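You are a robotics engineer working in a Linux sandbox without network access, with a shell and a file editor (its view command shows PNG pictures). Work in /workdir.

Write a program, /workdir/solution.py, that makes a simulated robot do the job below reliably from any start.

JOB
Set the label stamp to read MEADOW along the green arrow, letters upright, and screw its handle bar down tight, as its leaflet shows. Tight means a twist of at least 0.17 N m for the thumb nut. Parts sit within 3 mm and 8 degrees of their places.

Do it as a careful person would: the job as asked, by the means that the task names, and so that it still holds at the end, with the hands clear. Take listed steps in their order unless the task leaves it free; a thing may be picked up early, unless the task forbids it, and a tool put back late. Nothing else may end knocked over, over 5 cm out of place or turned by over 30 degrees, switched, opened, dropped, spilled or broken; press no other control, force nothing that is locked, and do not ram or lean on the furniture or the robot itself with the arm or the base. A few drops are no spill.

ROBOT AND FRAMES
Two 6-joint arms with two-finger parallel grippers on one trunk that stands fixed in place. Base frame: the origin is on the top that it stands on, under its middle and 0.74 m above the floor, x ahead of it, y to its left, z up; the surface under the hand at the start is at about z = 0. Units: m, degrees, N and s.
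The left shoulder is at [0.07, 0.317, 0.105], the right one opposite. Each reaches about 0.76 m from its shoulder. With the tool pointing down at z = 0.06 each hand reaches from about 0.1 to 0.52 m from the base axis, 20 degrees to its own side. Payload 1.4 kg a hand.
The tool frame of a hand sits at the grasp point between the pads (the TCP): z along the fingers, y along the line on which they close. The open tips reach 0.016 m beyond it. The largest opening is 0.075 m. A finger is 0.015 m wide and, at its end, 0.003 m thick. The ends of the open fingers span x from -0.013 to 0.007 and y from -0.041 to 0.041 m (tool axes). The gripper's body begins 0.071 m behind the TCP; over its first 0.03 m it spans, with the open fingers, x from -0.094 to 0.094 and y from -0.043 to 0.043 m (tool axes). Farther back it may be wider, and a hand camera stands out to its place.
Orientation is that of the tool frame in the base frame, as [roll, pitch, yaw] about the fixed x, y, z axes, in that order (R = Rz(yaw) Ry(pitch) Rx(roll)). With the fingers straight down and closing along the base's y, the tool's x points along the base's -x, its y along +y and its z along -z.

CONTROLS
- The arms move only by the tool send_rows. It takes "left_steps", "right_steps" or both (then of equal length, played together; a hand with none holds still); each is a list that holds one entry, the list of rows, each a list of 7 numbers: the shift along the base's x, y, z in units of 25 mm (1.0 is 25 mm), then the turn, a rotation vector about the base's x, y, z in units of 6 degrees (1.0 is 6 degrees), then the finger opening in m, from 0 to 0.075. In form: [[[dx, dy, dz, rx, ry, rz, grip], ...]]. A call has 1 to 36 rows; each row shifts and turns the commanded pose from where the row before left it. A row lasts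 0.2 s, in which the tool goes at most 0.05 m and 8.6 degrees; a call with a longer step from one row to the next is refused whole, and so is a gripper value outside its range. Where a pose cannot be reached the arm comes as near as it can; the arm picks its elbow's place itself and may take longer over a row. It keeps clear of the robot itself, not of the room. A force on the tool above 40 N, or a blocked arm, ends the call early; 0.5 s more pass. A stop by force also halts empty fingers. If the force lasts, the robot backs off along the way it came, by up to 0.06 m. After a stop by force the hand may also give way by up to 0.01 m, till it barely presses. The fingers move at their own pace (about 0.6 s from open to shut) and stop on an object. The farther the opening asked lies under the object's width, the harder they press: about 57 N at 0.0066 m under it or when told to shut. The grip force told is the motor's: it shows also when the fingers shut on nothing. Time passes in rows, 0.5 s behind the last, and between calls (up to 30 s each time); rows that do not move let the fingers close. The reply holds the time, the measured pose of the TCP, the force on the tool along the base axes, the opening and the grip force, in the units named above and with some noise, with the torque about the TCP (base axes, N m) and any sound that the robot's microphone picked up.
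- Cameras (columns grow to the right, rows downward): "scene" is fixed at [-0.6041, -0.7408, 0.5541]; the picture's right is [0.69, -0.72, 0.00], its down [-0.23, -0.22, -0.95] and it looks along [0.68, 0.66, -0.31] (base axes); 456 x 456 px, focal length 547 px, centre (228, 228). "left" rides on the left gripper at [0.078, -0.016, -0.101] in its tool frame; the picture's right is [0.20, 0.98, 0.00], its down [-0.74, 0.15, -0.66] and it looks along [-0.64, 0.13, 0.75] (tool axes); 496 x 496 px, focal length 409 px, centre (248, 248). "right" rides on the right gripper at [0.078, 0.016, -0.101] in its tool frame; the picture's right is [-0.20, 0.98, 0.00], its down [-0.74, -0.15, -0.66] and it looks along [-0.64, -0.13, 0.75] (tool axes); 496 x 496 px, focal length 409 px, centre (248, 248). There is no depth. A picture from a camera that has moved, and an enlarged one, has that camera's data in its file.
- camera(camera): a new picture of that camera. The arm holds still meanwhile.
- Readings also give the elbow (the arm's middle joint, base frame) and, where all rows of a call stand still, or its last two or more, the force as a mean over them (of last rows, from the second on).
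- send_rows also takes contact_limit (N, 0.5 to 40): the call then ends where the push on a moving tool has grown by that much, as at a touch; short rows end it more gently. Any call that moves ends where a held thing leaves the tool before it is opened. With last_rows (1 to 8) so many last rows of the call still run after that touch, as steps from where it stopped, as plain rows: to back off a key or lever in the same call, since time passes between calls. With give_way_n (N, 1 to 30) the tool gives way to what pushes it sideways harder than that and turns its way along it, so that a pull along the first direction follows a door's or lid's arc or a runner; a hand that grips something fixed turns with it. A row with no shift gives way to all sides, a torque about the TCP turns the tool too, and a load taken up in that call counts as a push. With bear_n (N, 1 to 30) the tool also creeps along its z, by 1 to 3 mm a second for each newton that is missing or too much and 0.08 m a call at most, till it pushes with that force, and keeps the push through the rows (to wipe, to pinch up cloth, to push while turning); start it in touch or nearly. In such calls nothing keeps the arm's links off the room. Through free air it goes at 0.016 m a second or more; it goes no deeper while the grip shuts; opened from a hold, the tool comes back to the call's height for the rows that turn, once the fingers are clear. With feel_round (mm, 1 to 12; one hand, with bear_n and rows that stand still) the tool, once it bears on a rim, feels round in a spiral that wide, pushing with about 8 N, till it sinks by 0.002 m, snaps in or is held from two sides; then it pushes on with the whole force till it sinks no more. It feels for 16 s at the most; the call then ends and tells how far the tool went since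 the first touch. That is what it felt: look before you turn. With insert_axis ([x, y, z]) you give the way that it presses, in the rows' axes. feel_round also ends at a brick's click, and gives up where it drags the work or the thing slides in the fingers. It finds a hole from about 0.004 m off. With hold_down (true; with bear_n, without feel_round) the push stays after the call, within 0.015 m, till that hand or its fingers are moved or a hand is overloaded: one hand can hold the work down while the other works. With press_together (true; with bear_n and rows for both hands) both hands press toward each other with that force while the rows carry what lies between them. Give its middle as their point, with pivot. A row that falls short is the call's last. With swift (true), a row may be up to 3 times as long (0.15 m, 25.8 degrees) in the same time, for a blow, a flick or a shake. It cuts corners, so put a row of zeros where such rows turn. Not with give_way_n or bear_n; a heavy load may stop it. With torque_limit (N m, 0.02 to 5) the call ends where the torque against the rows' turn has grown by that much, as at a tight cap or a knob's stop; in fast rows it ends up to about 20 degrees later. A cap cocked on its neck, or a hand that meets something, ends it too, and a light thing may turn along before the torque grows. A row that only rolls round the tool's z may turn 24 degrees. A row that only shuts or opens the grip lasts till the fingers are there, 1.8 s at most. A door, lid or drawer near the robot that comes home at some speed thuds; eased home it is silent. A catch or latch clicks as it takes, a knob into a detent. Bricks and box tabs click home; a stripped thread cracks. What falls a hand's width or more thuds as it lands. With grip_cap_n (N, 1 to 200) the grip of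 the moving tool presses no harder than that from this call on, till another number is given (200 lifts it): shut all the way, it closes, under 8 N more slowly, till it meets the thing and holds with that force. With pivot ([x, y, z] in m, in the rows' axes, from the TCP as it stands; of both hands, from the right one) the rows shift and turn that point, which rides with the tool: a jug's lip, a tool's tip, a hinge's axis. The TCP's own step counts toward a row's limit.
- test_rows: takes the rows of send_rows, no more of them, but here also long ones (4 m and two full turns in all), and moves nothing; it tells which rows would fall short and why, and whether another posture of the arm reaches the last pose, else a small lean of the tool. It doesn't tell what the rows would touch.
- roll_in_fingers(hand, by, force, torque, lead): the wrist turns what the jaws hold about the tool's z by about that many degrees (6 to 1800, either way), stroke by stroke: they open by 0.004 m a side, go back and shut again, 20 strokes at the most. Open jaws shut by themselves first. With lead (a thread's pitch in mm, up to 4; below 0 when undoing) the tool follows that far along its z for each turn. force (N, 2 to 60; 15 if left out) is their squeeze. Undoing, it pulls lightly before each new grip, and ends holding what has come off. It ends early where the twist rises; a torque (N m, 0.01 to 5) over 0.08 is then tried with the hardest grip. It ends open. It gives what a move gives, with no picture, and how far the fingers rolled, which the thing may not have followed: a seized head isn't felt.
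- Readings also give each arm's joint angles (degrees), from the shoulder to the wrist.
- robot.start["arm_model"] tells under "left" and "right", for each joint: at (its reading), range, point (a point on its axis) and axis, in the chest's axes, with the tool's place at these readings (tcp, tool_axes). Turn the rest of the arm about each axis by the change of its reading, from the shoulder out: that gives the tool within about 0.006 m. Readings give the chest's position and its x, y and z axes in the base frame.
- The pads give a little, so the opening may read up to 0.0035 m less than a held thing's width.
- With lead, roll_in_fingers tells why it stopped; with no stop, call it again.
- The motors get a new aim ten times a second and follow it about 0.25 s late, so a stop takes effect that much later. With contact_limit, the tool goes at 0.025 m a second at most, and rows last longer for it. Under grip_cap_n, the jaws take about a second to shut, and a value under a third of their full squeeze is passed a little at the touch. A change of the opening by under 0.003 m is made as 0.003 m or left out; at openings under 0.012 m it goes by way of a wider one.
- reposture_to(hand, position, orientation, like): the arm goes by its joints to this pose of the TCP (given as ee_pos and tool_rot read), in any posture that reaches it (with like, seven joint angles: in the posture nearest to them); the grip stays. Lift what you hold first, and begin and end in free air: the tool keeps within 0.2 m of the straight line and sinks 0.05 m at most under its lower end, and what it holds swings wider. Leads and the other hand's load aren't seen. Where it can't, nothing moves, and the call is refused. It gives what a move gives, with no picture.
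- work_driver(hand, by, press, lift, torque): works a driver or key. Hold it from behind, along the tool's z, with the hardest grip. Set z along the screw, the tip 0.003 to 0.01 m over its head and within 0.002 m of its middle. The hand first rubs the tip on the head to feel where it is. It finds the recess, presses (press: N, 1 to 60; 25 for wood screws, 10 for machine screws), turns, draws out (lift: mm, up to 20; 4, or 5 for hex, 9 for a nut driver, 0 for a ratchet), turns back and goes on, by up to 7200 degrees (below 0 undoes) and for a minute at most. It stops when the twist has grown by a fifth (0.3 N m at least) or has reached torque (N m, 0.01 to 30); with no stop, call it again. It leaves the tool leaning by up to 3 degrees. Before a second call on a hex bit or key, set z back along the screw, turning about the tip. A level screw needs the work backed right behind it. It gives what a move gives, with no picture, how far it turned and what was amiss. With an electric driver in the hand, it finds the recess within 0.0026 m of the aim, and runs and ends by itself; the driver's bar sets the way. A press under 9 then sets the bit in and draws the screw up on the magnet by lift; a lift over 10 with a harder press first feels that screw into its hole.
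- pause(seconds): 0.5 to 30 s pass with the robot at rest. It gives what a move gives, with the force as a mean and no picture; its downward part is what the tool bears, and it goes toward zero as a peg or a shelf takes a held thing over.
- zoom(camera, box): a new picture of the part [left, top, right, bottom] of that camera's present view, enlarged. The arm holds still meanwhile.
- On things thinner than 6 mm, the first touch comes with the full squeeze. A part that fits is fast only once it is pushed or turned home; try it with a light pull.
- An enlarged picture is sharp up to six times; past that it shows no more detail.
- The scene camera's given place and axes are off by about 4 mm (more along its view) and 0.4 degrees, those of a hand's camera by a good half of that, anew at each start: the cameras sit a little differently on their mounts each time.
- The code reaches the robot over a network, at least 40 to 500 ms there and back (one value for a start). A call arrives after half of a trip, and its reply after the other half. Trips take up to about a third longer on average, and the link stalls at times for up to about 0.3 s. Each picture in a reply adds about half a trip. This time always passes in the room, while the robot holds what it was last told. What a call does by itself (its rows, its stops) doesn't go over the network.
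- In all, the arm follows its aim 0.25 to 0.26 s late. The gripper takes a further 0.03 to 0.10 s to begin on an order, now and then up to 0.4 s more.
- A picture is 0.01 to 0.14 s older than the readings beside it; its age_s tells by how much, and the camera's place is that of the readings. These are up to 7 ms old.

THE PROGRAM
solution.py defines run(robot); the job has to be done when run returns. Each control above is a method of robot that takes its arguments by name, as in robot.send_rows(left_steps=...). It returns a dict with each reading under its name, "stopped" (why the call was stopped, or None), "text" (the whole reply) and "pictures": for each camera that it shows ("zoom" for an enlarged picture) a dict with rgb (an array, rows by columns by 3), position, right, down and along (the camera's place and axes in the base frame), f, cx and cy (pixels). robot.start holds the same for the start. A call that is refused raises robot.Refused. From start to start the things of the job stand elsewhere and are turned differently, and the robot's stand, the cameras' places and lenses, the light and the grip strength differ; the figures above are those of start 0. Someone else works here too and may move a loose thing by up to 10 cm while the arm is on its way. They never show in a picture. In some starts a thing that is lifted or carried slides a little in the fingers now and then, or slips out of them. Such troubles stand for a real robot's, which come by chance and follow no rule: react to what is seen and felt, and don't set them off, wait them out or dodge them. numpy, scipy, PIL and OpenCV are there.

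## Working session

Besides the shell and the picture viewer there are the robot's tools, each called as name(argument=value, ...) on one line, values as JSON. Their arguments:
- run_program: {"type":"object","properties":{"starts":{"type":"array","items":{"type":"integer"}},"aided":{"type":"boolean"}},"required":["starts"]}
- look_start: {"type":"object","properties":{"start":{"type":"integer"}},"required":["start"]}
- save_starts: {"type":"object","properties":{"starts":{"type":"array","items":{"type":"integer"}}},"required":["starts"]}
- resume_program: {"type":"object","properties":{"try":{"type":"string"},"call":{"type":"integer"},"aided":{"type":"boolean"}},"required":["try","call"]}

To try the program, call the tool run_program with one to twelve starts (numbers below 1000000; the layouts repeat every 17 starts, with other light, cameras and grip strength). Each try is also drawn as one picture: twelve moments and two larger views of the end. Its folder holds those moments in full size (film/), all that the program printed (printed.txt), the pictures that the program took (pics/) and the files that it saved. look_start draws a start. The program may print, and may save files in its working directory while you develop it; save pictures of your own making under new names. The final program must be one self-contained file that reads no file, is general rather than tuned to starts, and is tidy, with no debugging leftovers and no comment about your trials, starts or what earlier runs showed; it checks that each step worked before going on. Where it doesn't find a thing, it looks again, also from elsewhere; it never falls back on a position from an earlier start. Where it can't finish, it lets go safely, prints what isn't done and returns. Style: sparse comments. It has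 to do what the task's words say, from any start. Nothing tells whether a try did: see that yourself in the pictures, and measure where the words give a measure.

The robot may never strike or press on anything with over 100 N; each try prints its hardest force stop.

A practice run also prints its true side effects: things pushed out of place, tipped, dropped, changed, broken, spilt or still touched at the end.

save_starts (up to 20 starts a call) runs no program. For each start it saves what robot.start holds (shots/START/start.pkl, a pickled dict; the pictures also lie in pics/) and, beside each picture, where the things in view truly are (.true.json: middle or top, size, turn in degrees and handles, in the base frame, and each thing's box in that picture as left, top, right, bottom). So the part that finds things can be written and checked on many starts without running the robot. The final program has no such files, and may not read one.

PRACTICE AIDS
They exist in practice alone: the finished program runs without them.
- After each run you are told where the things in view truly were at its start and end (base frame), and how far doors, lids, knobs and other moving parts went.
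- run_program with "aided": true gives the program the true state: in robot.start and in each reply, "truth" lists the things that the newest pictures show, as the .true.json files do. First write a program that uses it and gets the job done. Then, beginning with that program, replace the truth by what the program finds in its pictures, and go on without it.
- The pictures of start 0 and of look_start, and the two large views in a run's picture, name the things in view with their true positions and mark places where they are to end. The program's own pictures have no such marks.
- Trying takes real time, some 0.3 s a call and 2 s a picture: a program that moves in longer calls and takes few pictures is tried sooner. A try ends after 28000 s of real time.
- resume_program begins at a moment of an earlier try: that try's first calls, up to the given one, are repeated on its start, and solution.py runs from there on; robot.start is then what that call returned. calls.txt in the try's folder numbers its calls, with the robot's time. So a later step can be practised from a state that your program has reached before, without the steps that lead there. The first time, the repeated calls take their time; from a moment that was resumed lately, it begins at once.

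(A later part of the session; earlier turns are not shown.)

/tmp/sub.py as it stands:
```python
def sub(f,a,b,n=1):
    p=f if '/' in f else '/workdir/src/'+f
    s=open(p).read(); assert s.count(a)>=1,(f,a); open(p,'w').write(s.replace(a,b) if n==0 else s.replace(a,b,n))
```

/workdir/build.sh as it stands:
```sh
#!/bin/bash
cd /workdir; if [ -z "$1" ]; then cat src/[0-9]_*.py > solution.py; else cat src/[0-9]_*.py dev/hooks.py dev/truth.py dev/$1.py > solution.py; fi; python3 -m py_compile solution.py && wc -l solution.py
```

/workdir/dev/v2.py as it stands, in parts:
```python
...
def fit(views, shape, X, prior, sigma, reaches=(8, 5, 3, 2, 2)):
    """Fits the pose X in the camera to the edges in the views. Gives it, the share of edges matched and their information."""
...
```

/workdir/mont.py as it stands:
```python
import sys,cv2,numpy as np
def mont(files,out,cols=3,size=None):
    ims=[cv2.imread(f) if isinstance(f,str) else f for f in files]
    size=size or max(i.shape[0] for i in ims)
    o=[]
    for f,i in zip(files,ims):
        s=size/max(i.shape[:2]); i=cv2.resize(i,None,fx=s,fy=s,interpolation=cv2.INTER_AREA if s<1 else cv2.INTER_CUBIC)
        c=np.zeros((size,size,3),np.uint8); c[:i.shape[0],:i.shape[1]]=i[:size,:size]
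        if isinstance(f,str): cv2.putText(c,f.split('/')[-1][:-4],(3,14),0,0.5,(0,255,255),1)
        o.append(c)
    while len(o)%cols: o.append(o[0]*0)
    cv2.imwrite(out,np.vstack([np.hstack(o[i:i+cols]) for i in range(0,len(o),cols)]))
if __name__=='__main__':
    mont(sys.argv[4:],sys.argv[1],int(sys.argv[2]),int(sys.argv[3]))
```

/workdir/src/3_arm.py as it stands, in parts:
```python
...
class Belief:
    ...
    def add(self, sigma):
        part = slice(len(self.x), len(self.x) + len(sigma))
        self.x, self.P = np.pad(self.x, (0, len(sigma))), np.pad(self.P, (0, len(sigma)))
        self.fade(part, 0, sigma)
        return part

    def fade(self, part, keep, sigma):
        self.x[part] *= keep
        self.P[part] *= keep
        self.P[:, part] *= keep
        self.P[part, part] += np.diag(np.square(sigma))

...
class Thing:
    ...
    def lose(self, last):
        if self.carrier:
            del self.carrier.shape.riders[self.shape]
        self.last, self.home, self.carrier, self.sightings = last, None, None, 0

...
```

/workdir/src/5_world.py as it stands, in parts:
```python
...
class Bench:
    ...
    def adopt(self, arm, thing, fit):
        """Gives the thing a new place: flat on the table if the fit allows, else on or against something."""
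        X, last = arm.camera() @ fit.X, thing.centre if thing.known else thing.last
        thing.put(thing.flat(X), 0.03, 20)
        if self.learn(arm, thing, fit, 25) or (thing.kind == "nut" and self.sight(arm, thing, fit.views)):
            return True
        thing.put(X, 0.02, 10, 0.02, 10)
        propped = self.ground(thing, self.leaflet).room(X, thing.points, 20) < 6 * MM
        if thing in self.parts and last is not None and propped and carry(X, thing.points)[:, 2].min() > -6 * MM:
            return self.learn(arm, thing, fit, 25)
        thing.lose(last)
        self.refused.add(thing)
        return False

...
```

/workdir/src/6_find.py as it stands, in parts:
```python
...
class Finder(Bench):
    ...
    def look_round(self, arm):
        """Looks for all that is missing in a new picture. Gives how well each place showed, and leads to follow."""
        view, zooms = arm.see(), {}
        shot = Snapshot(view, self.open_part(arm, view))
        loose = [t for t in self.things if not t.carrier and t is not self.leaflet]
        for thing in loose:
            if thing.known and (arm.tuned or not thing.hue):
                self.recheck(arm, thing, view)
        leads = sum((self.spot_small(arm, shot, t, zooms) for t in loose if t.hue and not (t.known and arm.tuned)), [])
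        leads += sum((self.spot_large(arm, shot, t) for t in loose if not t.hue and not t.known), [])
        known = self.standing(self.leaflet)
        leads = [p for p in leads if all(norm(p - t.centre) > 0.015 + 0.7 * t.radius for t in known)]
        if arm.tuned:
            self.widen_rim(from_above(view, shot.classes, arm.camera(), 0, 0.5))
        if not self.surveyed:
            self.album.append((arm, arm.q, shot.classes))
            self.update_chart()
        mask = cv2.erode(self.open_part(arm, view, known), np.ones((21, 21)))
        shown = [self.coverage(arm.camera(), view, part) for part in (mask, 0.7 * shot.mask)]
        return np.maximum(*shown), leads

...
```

```bash
cd /workdir && cp -r src /tmp/src_036 && cat > /tmp/p.py <<'EOF'
exec(open('/tmp/sub.py').read())
sub('src/5_world.py','''        thing.lose(last)
        self.refused.add(thing)
''','''        if fit.share > 0.95 and fit.count > 90:  # too clear to be a mistake, so the arm is misjudged
            self.belief.fade(arm.part, 1, arm.DOUBT / 2)
        thing.lose(last)
        self.refused.add(thing)
''')
EOF
python3 /tmp/p.py && python3 dev/t_find.py 036_start139:43 2>&1 | grep -v rss | cut -c1-300; awk -F'[][ ]' '$2>=34' /tmp/o/trace036_start139:43.txt | grep -v "noid\|sightfail.* 0.00" | cut -c1-105
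cat > /tmp/p.py <<'EOF'
exec(open('/tmp/sub.py').read())
sub('src/6_find.py','''(arm.tuned or not thing.hue):''','''(arm.tuned or thing is self.frame):''')
EOF
python3 /tmp/p.py && python3 dev/t_find.py 036_start139:43 2>&1 | grep -v rss | cut -c1-300; awk -F'[][ ]' '$2>=34' /tmp/o/trace036_start139:43.txt | grep -v "noid\|sightfail.* 0.00" | cut -c1-105
```

```text
036_start139:43 26s frame 4mm -0 | holder 4mm -0 | leaflet 15mm -0 | M 4mm 0 | E 4mm 0 | A 5mm -1 | D 5mm 0 | letter O MISSING | W 5mm -0 | bar 1mm -180 | 1 3mm -15 | 2 4mm 174
[34 0s] see l letter holder ok 1.00 n33 [ 0.3 12.1 -7.8 -0.3 -2.   1.5]
[34 0s] see l letter A ok 0.82 n26 [ 1.9 -2.6  3.5 -0.3 -1.9 -0.6]
[34 0s] see l letter D FAIL 1.00 n144 [-0.1 -0.4 14.1 -1.3  0.2 -0. ]
[34 0s] ADOPT letter D False
[34 0s] see l letter W ok 1.00 n124 [ 0.3  0.2 15.3  0.8 -1.2  0. ]
[34 0s] ADOPT letter W True [0.37 0.39 0.02] [-0.  0.  1.] 54
[34 0s] LEADS [[0.52, 0.28, 0.02]]
[40 0s] sightfail l stamp frame 0.17 n12
[40 0s] see l letter holder ok 0.81 n145 [ -1.8 -18.8  -2.4  -0.6  -0.3   0.1]
[40 0s] see l letter A ok 0.95 n112 [ 0.2  3.1  3.8 -0.3 -0.5 -0.5]
[40 0s] see l letter D ok 0.99 n116 [-0.   0.1 -0.4  0.3  0.   0. ]
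[40 0s] ADOPT letter D True [0.51 0.28 0.02] [-0.  0.  1.] -177
[40 0s] see l thumb nut 1 FAIL 0.99 n99 [ 22.1 160.    3.8  -0.2  -0.4  -0.1]
[40 0s] see l thumb nut 2 ok 0.99 n99 [ 0.  -0.   3.8 -0.2 -0.4  0. ]
[40 0s] ADOPT thumb nut 2 True [0.45 0.04 0.01] [ 0. -0.  1.] 1
[40 0s] LEADS []
036_start139:43 29s frame 1mm 0 | holder 0mm 0 | leaflet 14mm -0 | M 1mm 1 | E 1mm 1 | A 1mm 0 | D 2mm 0 | letter O MISSING | W 1mm -0 | bar 0mm -179 | 1 1mm -15 | 2 1mm 173
[34 0s] fakezoom
[34 0s] see l letter D ok 1.00 n144 [-0.1  0.5  4.1  1.6  0.5  0. ]
[34 0s] ADOPT letter D True [0.51 0.29 0.02] [-0.  0.  1.] -176
[34 0s] see l letter W ok 1.00 n124 [ 0.  -0.  -1.5 -0.  -0.  -0. ]
[34 0s] ADOPT letter W True [0.38 0.41 0.02] [0. 0. 1.] 55
[34 0s] LEADS []
[40 0s] see l letter holder ok 1.00 n146 [-11.7  -7.8   0.9  -0.   -0.8   1.5]
[40 0s] see l letter A ok 0.92 n112 [ 0.1  0.3  0.1  0.1 -0.2 -0.3]
[40 0s] see l letter D ok 0.95 n116 [ 5.3  3.4 -0.3  0.2  0.1 -0.5]
[40 0s] see l thumb nut 1 FAIL 0.98 n99 [ 20.1 159.2   2.3  -0.3   0.2  -0.2]
[40 0s] see l thumb nut 2 ok 0.98 n99 [-0.  -0.   2.3 -0.3  0.2  0. ]
[40 0s] ADOPT thumb nut 2 True [0.45 0.04 0.01] [ 0. -0.  1.] 0
[40 0s] LEADS []
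```

```bash
cd /workdir && awk 'length>120' src/*.py; ./build.sh x15
```

```text
2091 solution.py
```

run_program(starts=[141,142,143,144,145,146], aided=true)

```text
start 141: the program ran to its end; ended at 1571 s after 758 calls; force stops 0; side effects: none; picture: runs/037_start141/film.png
truly, at the start (base frame, m): letter block middle [0.389, 0.112, 0.017], turned -179.0 degrees; letter block middle [0.125, 0.169, 0.017], turned 179.0 degrees; letter block middle [0.177, 0.073, 0.017], turned 81.0 degrees; letter block middle [0.404, 0.003, 0.017], turned 74.0 degrees; letter block middle [0.376, 0.389, 0.017], turned 3.0 degrees; letter block middle [0.394, 0.046, 0.017], turned 97.0 degrees; handle bar middle [0.302, -0.242, 0.032], turned 100.0 degrees; thumb nut middle [0.224, 0.135, 0.007], turned -151.0 degrees; letter holder middle [0.287, 0.305, 0.009], turned -90.0 degrees; stamp frame middle [0.302, 0.06, 0.044], turned -90.0 degrees; toy lantern middle [0.192, -0.511, 0.049], turned -90.0 degrees; stamp leaflet middle [0.56, 0.014, 0.133], turned -89.0 degrees; peg holder middle [0.192, -0.595, 0.01], turned -90.0 degrees
truly, at the end (base frame, m): letter block middle [0.303, 0.116, 0.028], turned -90.0 degrees; letter block middle [0.302, 0.094, 0.028], turned -90.0 degrees; letter block middle [0.302, 0.071, 0.028], turned -90.0 degrees; letter block middle [0.302, 0.05, 0.028], turned -90.0 degrees; letter block middle [0.302, 0.028, 0.028], turned -90.0 degrees; letter block middle [0.302, 0.005, 0.028], turned -90.0 degrees; handle bar middle [0.302, 0.061, 0.077], turned -91.0 degrees; thumb nut middle [0.302, -0.025, 0.064], turned 28.0 degrees; thumb nut middle [0.303, 0.145, 0.064], turned 0.0 degrees; toy lantern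 middle [0.192, -0.511, 0.049], turned -90.0 degrees; toadstool stem middle [0.192, -0.553, 0.033], turned -90.0 degrees; letter holder middle [0.287, 0.305, 0.009], turned -90.0 degrees; toadstool stem middle [0.192, -0.595, 0.033], turned -90.0 degrees; toadstool cap middle [0.282, -0.54, 0.01], turned -90.0 degrees; peg holder middle [0.192, -0.595, 0.01], turned -90.0 degrees; toadstool cap middle [0.327, -0.6, 0.01], turned -90.0 degrees
lookouts 11 [] cpu 87s
[120 222s] the right arm fell short
[758 1570s] Done: the stamp reads MEADOW and both thumb nuts are tight.

start 142: the program ran to its end; ended at 1531 s after 700 calls; force stops 0; side effects: none; picture: runs/037_start142/film.png
truly, at the start (base frame, m): letter block middle [0.109, -0.066, 0.017], turned -3.0 degrees; letter block middle [0.207, -0.165, 0.017], turned -139.0 degrees; letter block middle [0.435, -0.297, 0.017], turned -108.0 degrees; letter block middle [0.271, -0.098, 0.017], turned -180.0 degrees; letter block middle [0.221, -0.062, 0.017], turned 97.0 degrees; letter block middle [0.464, -0.142, 0.017], turned 165.0 degrees; handle bar middle [0.189, -0.445, 0.032], turned 147.0 degrees; thumb nut middle [0.232, -0.256, 0.007], turned 146.0 degrees; thumb nut middle [0.31, -0.293, 0.007], turned 140.0 degrees; stamp frame middle [0.352, -0.14, 0.044], turned -90.0 degrees; letter holder middle [0.337, 0.105, 0.009], turned -90.0 degrees; stamp leaflet middle [0.629, -0.182, 0.133], turned -90.0 degrees
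truly, at the end (base frame, m): letter block middle [0.352, -0.085, 0.028], turned -90.0 degrees; letter block middle [0.352, -0.108, 0.028], turned -90.0 degrees; letter block middle [0.352, -0.13, 0.028], turned -90.0 degrees; letter block middle [0.352, -0.152, 0.028], turned -90.0 degrees; letter block middle [0.352, -0.174, 0.028], turned -90.0 degrees; letter block middle [0.352, -0.196, 0.028], turned -90.0 degrees; handle bar middle [0.352, -0.14, 0.077], turned -91.0 degrees; thumb nut middle [0.352, -0.055, 0.064], turned 5.0 degrees; thumb nut middle [0.352, -0.225, 0.064], turned -67.0 degrees; stamp frame middle [0.352, -0.14, 0.044], turned -90.0 degrees; toy lantern middle [0.242, -0.711, 0.049], turned -90.0 degrees; letter holder middle [0.337, 0.105, 0.009], turned -90.0 degrees; toadstool stem middle [0.242, -0.753, 0.033], turned -90.0 degrees; toadstool cap middle [0.332, -0.74, 0.01], turned -90.0 degrees; peg holder middle [0.242, -0.795, 0.01], turned -90.0 degrees
lookouts 16 [] cpu 101s
[700 1531s] Done: the stamp reads MEADOW and both thumb nuts are tight.

start 143: the program ran to its end; ended at 1323 s after 756 calls; force stops 0; side effects: none; picture: runs/037_start143/film.png
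truly, at the start (base frame, m): letter block middle [0.535, 0.213, 0.017], turned -43.0 degrees; letter block middle [0.445, -0.011, 0.017], turned 63.0 degrees; letter block middle [0.276, -0.081, 0.017], turned -127.0 degrees; letter block middle [0.366, 0.279, 0.017], turned 11.0 degrees; letter block middle [0.203, 0.071, 0.017], turned 158.0 degrees; letter block middle [0.163, -0.069, 0.017], turned 23.0 degrees; handle bar middle [0.196, -0.2, 0.032], turned -19.0 degrees; thumb nut middle [0.432, -0.184, 0.007], turned -36.0 degrees; thumb nut middle [0.366, -0.358, 0.007], turned -108.0 degrees; letter holder middle [0.337, 0.155, 0.009], turned -90.0 degrees; stamp frame middle [0.352, -0.09, 0.044], turned -90.0 degrees; stamp leaflet middle [0.608, -0.058, 0.133], turned -80.0 degrees
truly, at the end (base frame, m): letter block middle [0.353, -0.034, 0.028], turned -91.0 degrees; letter block middle [0.352, -0.056, 0.028], turned -90.0 degrees; letter block middle [0.352, -0.079, 0.028], turned -90.0 degrees; letter block middle [0.352, -0.101, 0.028], turned -90.0 degrees; letter block middle [0.352, -0.123, 0.028], turned -90.0 degrees; letter block middle [0.352, -0.144, 0.028], turned -90.0 degrees; handle bar middle [0.352, -0.089, 0.077], turned -91.0 degrees; thumb nut middle [0.351, -0.175, 0.064], turned -62.0 degrees; thumb nut middle [0.353, -0.005, 0.064], turned -112.0 degrees; toy lantern middle [0.242, -0.661, 0.049], turned -90.0 degrees; letter holder middle [0.337, 0.155, 0.009], turned -90.0 degrees; moss tin middle [0.157, 0.715, 0.01], turned -70.0 degrees; toadstool cap middle [0.332, -0.69, 0.01], turned -90.0 degrees; peg holder middle [0.242, -0.745, 0.01], turned -90.0 degrees; stamp frame middle [0.352, -0.09, 0.044], turned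 -90.0 degrees; toadstool cap middle [0.377, -0.75, 0.01], turned -90.0 degrees
lookouts 11 [] cpu 88s
[84 137s] cannot see how the letter M is held
[756 1323s] Done: the stamp reads MEADOW and both thumb nuts are tight.

start 144: the program ran to its end; ended at 1564 s after 844 calls; force stops 0; side effects: none; picture: runs/037_start144/film.png
truly, at the start (base frame, m): letter block middle [0.173, -0.029, 0.017], turned -71.0 degrees; letter block middle [0.395, 0.147, 0.017], turned 164.0 degrees; letter block middle [0.397, 0.069, 0.017], turned 77.0 degrees; letter block middle [0.146, 0.286, 0.017], turned -30.0 degrees; letter block middle [0.173, 0.073, 0.017], turned -130.0 degrees; letter block middle [0.205, 0.386, 0.017], turned 82.0 degrees; handle bar middle [0.119, 0.044, 0.032], turned 89.0 degrees; thumb nut middle [0.368, -0.214, 0.007], turned 152.0 degrees; thumb nut middle [0.264, -0.329, 0.007], turned 130.0 degrees; letter holder middle [0.287, 0.255, 0.009], turned -90.0 degrees; stamp leaflet middle [0.562, 0.064, 0.133], turned -88.0 degrees; stamp frame middle [0.302, 0.01, 0.044], turned -90.0 degrees; toadstool cap middle [0.282, -0.59, 0.01], turned -90.0 degrees; toy lantern middle [0.192, -0.561, 0.049], turned -90.0 degrees; toadstool stem middle [0.192, -0.603, 0.033], turned -90.0 degrees; toadstool stem middle [0.192, -0.645, 0.033], turned -90.0 degrees
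truly, at the end (base frame, m): letter block middle [0.302, 0.065, 0.028], turned -90.0 degrees; letter block middle [0.302, 0.043, 0.028], turned -90.0 degrees; letter block middle [0.302, 0.021, 0.028], turned -90.0 degrees; letter block middle [0.302, -0.002, 0.028], turned -90.0 degrees; letter block middle [0.301, -0.046, 0.028], turned -90.0 degrees; handle bar middle [0.302, 0.01, 0.077], turned 89.0 degrees; thumb nut middle [0.303, 0.095, 0.064], turned 139.0 degrees; thumb nut middle [0.302, -0.075, 0.064], turned -64.0 degrees; toy lantern middle [0.192, -0.561, 0.049], turned -90.0 degrees; toadstool stem middle [0.192, -0.603, 0.033], turned -90.0 degrees; letter holder middle [0.287, 0.255, 0.009], turned -90.0 degrees; toadstool stem middle [0.192, -0.645, 0.033], turned -90.0 degrees; toadstool cap middle [0.282, -0.59, 0.01], turned -90.0 degrees; peg holder middle [0.192, -0.645, 0.01], turned -90.0 degrees; toadstool cap middle [0.327, -0.65, 0.01], turned -90.0 degrees; toadstool cap middle [0.287, -0.715, 0.01], turned -90.0 degrees
lookouts 12 [] cpu 98s
[296 442s] the letter W is not where it was
[313 470s] the letter W is not where it was
[844 1564s] Done: the stamp reads MEADOW and both thumb nuts are tight.

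start 145: the program ran to its end; ended at 1786 s after 847 calls; force stops 0; side effects: none; picture: runs/037_start145/film.png
truly, at the start (base frame, m): letter block middle [0.39, 0.292, 0.017], turned 2.0 degrees; letter block middle [0.172, 0.006, 0.017], turned 19.0 degrees; letter block middle [0.256, 0.269, 0.017], turned 72.0 degrees; letter block middle [0.232, 0.084, 0.017], turned 14.0 degrees; letter block middle [0.323, 0.303, 0.017], turned 169.0 degrees; letter block middle [0.426, -0.082, 0.017], turned 163.0 degrees; handle bar middle [0.379, -0.48, 0.032], turned 143.0 degrees; thumb nut middle [0.274, 0.014, 0.007], turned 77.0 degrees; thumb nut middle [0.234, -0.255, 0.007], turned 152.0 degrees; letter holder middle [0.337, 0.155, 0.009], turned -90.0 degrees; stamp frame middle [0.352, -0.09, 0.044], turned -90.0 degrees; stamp leaflet middle [0.567, 0.002, 0.133], turned -88.0 degrees; toy lantern middle [0.242, -0.661, 0.049], turned -90.0 degrees; toadstool cap middle [0.332, -0.69, 0.01], turned -90.0 degrees; plant feed carton middle [0.392, 0.715, 0.01], turned -82.0 degrees; toadstool stem middle [0.242, -0.703, 0.033], turned -90.0 degrees
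truly, at the end (base frame, m): letter block middle [0.352, -0.122, 0.028], turned -90.0 degrees; letter block middle [0.352, -0.145, 0.028], turned -90.0 degrees; handle bar middle [0.352, -0.09, 0.077], turned 89.0 degrees; thumb nut middle [0.352, -0.175, 0.064], turned -152.0 degrees; thumb nut middle [0.353, -0.005, 0.064], turned 54.0 degrees; toy lantern middle [0.242, -0.661, 0.049], turned -90.0 degrees; letter holder middle [0.337, 0.155, 0.009], turned -90.0 degrees; toadstool stem middle [0.242, -0.703, 0.033], turned -90.0 degrees; moss tin middle [0.157, 0.715, 0.01], turned -70.0 degrees; toadstool cap middle [0.332, -0.69, 0.01], turned -90.0 degrees; toadstool stem middle [0.242, -0.745, 0.033], turned -90.0 degrees; stamp frame middle [0.352, -0.09, 0.044], turned -90.0 degrees; peg holder middle [0.242, -0.745, 0.01], turned -90.0 degrees; chimney pot middle [0.242, -0.787, 0.027], turned -90.0 degrees
lookouts 11 [] cpu 112s
[67 130s] the letter M is not where it was
[101 197s] the letter M is not where it was
[122 238s] the right arm stopped in row 16 (right hand): the held thing left the tool; the commanded
[235 431s] the right arm stopped in row 32 (right hand): the held thing left the tool; the commanded
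[247 452s] the letter M is not where it was
[453 790s] the right arm stopped in row 7 (right hand): the held thing left the tool; the commanded 
[847 1786s] Done: the stamp reads MEADOW and both thumb nuts are tight.

start 146: the program ran to its end; ended at 1372 s after 802 calls; force stops 0; side effects: none; picture: runs/037_start146/film.png
truly, at the start (base frame, m): letter block middle [0.469, 0.242, 0.017], turned -24.0 degrees; letter block middle [0.281, -0.007, 0.017], turned 39.0 degrees; letter block middle [0.469, -0.09, 0.017], turned -147.0 degrees; letter block middle [0.264, -0.093, 0.017], turned -79.0 degrees; letter block middle [0.162, 0.138, 0.017], turned -73.0 degrees; letter block middle [0.547, 0.24, 0.017], turned -11.0 degrees; handle bar middle [0.394, -0.308, 0.032], turned -15.0 degrees; thumb nut middle [0.411, -0.028, 0.007], turned 27.0 degrees; letter holder middle [0.337, 0.205, 0.009], turned -90.0 degrees; stamp frame middle [0.352, -0.04, 0.044], turned -90.0 degrees; stamp leaflet middle [0.612, -0.011, 0.133], turned -87.0 degrees; peg holder middle [0.242, -0.695, 0.01], turned -90.0 degrees
truly, at the end (base frame, m): letter block middle [0.352, 0.016, 0.028], turned -90.0 degrees; letter block middle [0.352, -0.006, 0.028], turned -90.0 degrees; letter block middle [0.352, -0.029, 0.028], turned -90.0 degrees; letter block middle [0.352, -0.051, 0.028], turned -91.0 degrees; letter block middle [0.352, -0.095, 0.028], turned -90.0 degrees; handle bar middle [0.352, -0.04, 0.077], turned -91.0 degrees; thumb nut middle [0.352, 0.045, 0.064], turned -70.0 degrees; thumb nut middle [0.352, -0.125, 0.064], turned 112.0 degrees; toy lantern middle [0.242, -0.611, 0.049], turned -90.0 degrees; toadstool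 stem middle [0.242, -0.653, 0.033], turned -90.0 degrees; letter holder middle [0.337, 0.205, 0.009], turned -90.0 degrees; toadstool stem middle [0.242, -0.695, 0.033], turned -90.0 degrees; toadstool cap middle [0.332, -0.64, 0.01], turned -90.0 degrees; peg holder middle [0.242, -0.695, 0.01], turned -90.0 degrees; toadstool cap middle [0.377, -0.7, 0.01], turned -90.0 degrees; stamp frame middle [0.352, -0.04, 0.044], turned -90.0 degrees
lookouts 12 [] cpu 86s
[384 520s] the right arm stopped in row 7 (right hand): the held thing left the tool; the commanded 
[430 582s] the right arm stopped in row 12 (right hand): the held thing left the tool; the commanded
[802 1372s] Done: the stamp reads MEADOW and both thumb nuts are tight.
```

```bash
cd /workdir && f(){ grep "SETBACK\|ADOPT\|PLAN\|CRASH\|sightfail.*letter $4\|hold\|SHORT" runs/037_start$1/trace.txt | grep -v holder | awk -F'[][ ]' -v a=$2 -v b=$3 '$2>=a && $2<=b' | cut -c1-135; echo; }; f 141 112 128 E; f 143 70 100 M; f 144 288 325 W; f 145 60 135 M; f 145 222 262 M
```

```text
[115 210s] PLAN letter E right at [0.12 0.17 0.02] up [0. 0. 1.] head -1 lean 10 w24 goal 2.3s
[120 222s] SHORT ["right hand out of reach, approached as far as the arm can: row 2 (row 2: the arm would meet the robot's body; short 
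[120 222s] SETBACK the right arm fell short
[128 233s] PLAN letter E left at [0.12 0.16 0.02] up [ 0. -0.  1.] head -2 lean 0 w24 ('stop', array([0.22, 0.18]), array([0., 0., 1.])

[79 128s] hold letter M 1.00 n102 w23.2 [-0.4  0.   0. ] [-0.4  0.3  0.2]
[84 137s] SETBACK cannot see how the letter M is held
[84 137s] holdfail [np.float64(0.53), np.float64(0.51), np.float64(0.52), np.float64(0.7), np.float64(0.69), np.float64(0.51)]
[90 144s] hold letter M 0.99 n103 w23.0 [0.4 0.1 1.2] [-0.5 -0.7  0.2]
[99 158s] PLAN letter M right at [ 0.42 -0.06  0.02] up [ 0. -0.  1.] head 120 lean 0 w24 goal 1.9s

[291 430s] PLAN letter W left at [0.2  0.39 0.02] up [-0.  0.  1.] head 83 lean 0 w24 goal 0.3s
[296 442s] sightfail l letter W 0.05 n118
[296 442s] SETBACK the letter W is not where it was
[303 448s] ADOPT letter W True [0.17 0.32 0.01] [-0.99 -0.15  0.02] 173
[308 458s] PLAN letter W right at [0.17 0.32 0.01] up [-1.  -0.1  0. ] head 68 lean 48 w24 ('stop', array([ 0.24, -0.13]), array([0., 0
[313 470s] sightfail r letter W 0.39 n117
[313 470s] SETBACK the letter W is not where it was
[316 472s] ADOPT letter W True [0.17 0.32 0.01] [1. 0. 0.] -11

[63 119s] PLAN letter M left at [0.39 0.29 0.02] up [ 0. -0.  1.] head 2 lean 10 w24 goal 0.7s
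[67 130s] sightfail l letter M 0.05 n128
[67 130s] SETBACK the letter M is not where it was
[70 132s] ADOPT letter M True [0.46 0.31 0.01] [ 1. -0. -0.] -71
[72 132s] PLAN letter M left at [0.46 0.31 0.01] up [ 1. -0. -0.] head 16 lean 0 w24 ('stop', array([0.21, 0.01]), array([1., 0., 0.]))
[82 152s] hold letter M 1.00 n46 w23.1 [-0.3  0.1  0.3] [ 0.   0.1 -0.1]
[87 163s] hold letter M 0.90 n44 w23.1 [-0.3  0.1  0.5] [ 0.1 -0.3 -0.1]
[96 183s] PLAN letter M right at [0.22 0.   0.01] up [ 1. -0.  0.] head 120 lean 50 w24 ('stop', array([ 0.3 , -0.24]), array([0., 0., 
[101 197s] sightfail r letter M 0.49 n138
[101 197s] SETBACK the letter M is not where it was
[104 199s] ADOPT letter M True [0.22 0.   0.01] [-1.  0. -0.] 117
[106 199s] PLAN letter M right at [0.22 0.   0.01] up [-1.  0. -0.] head 120 lean 50 w24 ('stop', array([ 0.3 , -0.24]), array([0., 0.,
[118 222s] hold letter M 1.00 n94 w23.4 [ 0.3 -0.1 -0.6] [-0.3  0.3 -0.1]
[122 238s] SETBACK the right arm stopped in row 16 (right hand): the held thing left the tool; the commanded pose is now the measured o
[123 240s] SETBACK the letter M slipped out
[131 250s] PLAN letter E left at [0.17 0.01 0.02] up [-0. -0.  1.] head 18 lean 10 w24 goal 1.3s

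[232 421s] hold letter M 1.00 n87 w19.1 [ 0.4 -0.1 -0.3] [-0.7  0.6  0.3]
[235 431s] SETBACK the right arm stopped in row 32 (right hand): the held thing left the tool; the commanded pose is now the measured o
[236 433s] SETBACK the letter M slipped out
[241 438s] ADOPT letter M True [ 0.37 -0.26  0.01] [-1.   0.  -0.1] 38
[243 438s] PLAN letter M right at [ 0.37 -0.26  0.01] up [-1.   0.  -0.1] head 39 lean 6 w24 ('stop', array([ 0.42, -0.26]), array([-1.
[247 452s] sightfail r letter M 0.33 n148
[247 452s] SETBACK the letter M is not where it was
[250 455s] ADOPT letter M True [ 0.37 -0.26  0.01] [ 1.  0. -0.] -122
[252 455s] PLAN letter M right at [ 0.37 -0.26  0.01] up [ 1.  0. -0.] head 38 lean 50 w24 ('stop', array([0.19, 0.  ]), array([0., 0.,
```

```bash
cd /workdir && grep "PLAN letter M\|hold letter M\|holdfail" runs/037_start143/trace.txt | cut -c1-120; ls runs/037_start143/ | grep -i "hold" | head -12 | tr '\n' ' '; python3 mont.py /tmp/m.png 4 380 runs/037_start143/d0079_hold.jpg runs/037_start143/d0084_hold_FAIL.jpg runs/037_start143/pics/083_*.png  runs/037_start143/d0090_hold.jpg
```

```text
[66 107s] PLAN letter M left at [0.52 0.22 0.02] up [-0. -0.  1.] head -41 lean 30 w24 goal 0.5s
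[79 128s] hold letter M 1.00 n102 w23.2 [-0.4  0.   0. ] [-0.4  0.3  0.2]
[84 137s] holdfail [np.float64(0.53), np.float64(0.51), np.float64(0.52), np.float64(0.7), np.float64(0.69), np.float64(
[90 144s] hold letter M 0.99 n103 w23.0 [0.4 0.1 1.2] [-0.5 -0.7  0.2]
[99 158s] PLAN letter M right at [ 0.42 -0.06  0.02] up [ 0. -0.  1.] head 120 lean 0 w24 goal 1.9s
[111 177s] hold letter M 1.00 n95 w23.2 [-1.5 -0.3  0.5] [0.7 0.4 0.4]
[116 182s] hold letter M 1.00 n95 w23.2 [-0.1 -0.   0.2] [0.1 0.1 0.1]
[126 194s] hold letter M 1.00 n95 w23.2 [ 0.  0. -0.] [-0.1  0.  -0. ]
[129 198s] hold letter M 1.00 n80 w23.2 [-0.2 -0.   0.3] [ 0.1 -0.1 -0.1]
d0018_letterholder_NOID.jpg d0025_letterholder.jpg d0029_letterholder.jpg d0041_letterholder.jpg d0045_letterholder.jpg d0049_letterholder.jpg d0056_letterholder.jpg d0079_hold.jpg d0084_hold_FAIL.jpg d0090_hold.jpg d0111_hold.jpg d0116_hold.jpg [ WARN:0@0.015] global loadsave.cpp:275 findDecoder imread_('runs/037_start143/pics/083_*.png'): can't open/read file: check file path/integrity
Traceback (most recent call last):
  File "/workdir/mont.py", line 14, in <module>
    mont(sys.argv[4:],sys.argv[1],int(sys.argv[2]),int(sys.argv[3]))
    ~~~~^^^^^^^^^^^^^^^^^^^^^^^^^^^^^^^^^^^^^^^^^^^^^^^^^^^^^^^^^^^^
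  File "/workdir/mont.py", line 7, in mont
    s=size/max(i.shape[:2]); i=cv2.resize(i,None,fx=s,fy=s,interpolation=cv2.INTER_AREA if s<1 else cv2.INTER_CUBIC)
               ^^^^^^^
AttributeError: 'NoneType' object has no attribute 'shape'
```

View /tmp/m.png

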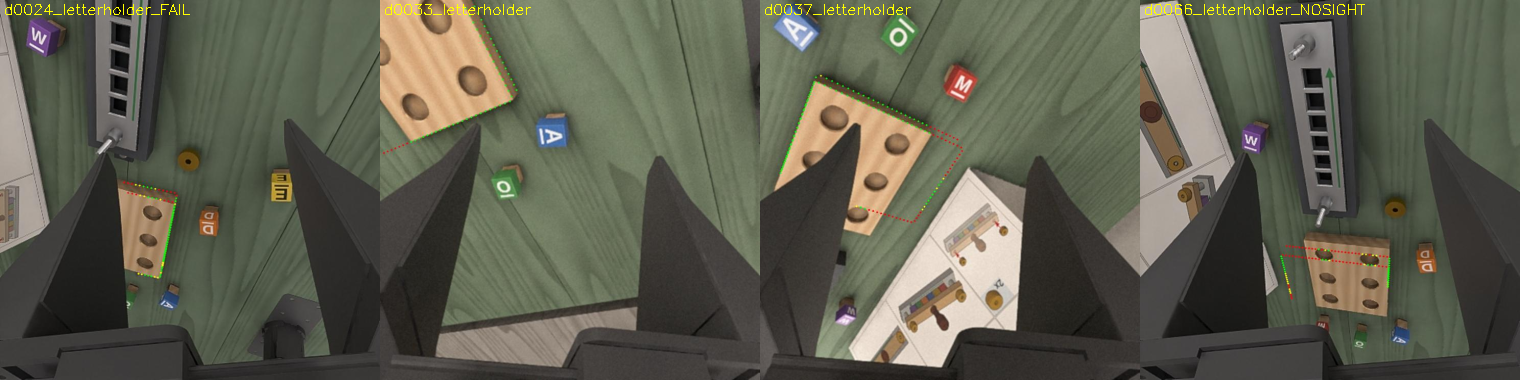

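```bash
cd /workdir && ls runs/037_start143/pics | grep png | awk '$1+0>=78 && $1+0<=91' | tr '\n' ' '; python3 mont.py /tmp/m2.png 4 380 runs/037_start143/d0079_hold.jpg runs/037_start143/d0084_hold_FAIL.jpg $(ls runs/037_start143/pics/*.png | awk -F/ '$4+0>=82 && $4+0<=86' | head -2)
```

```text
085_left.png 087_left.png 
```

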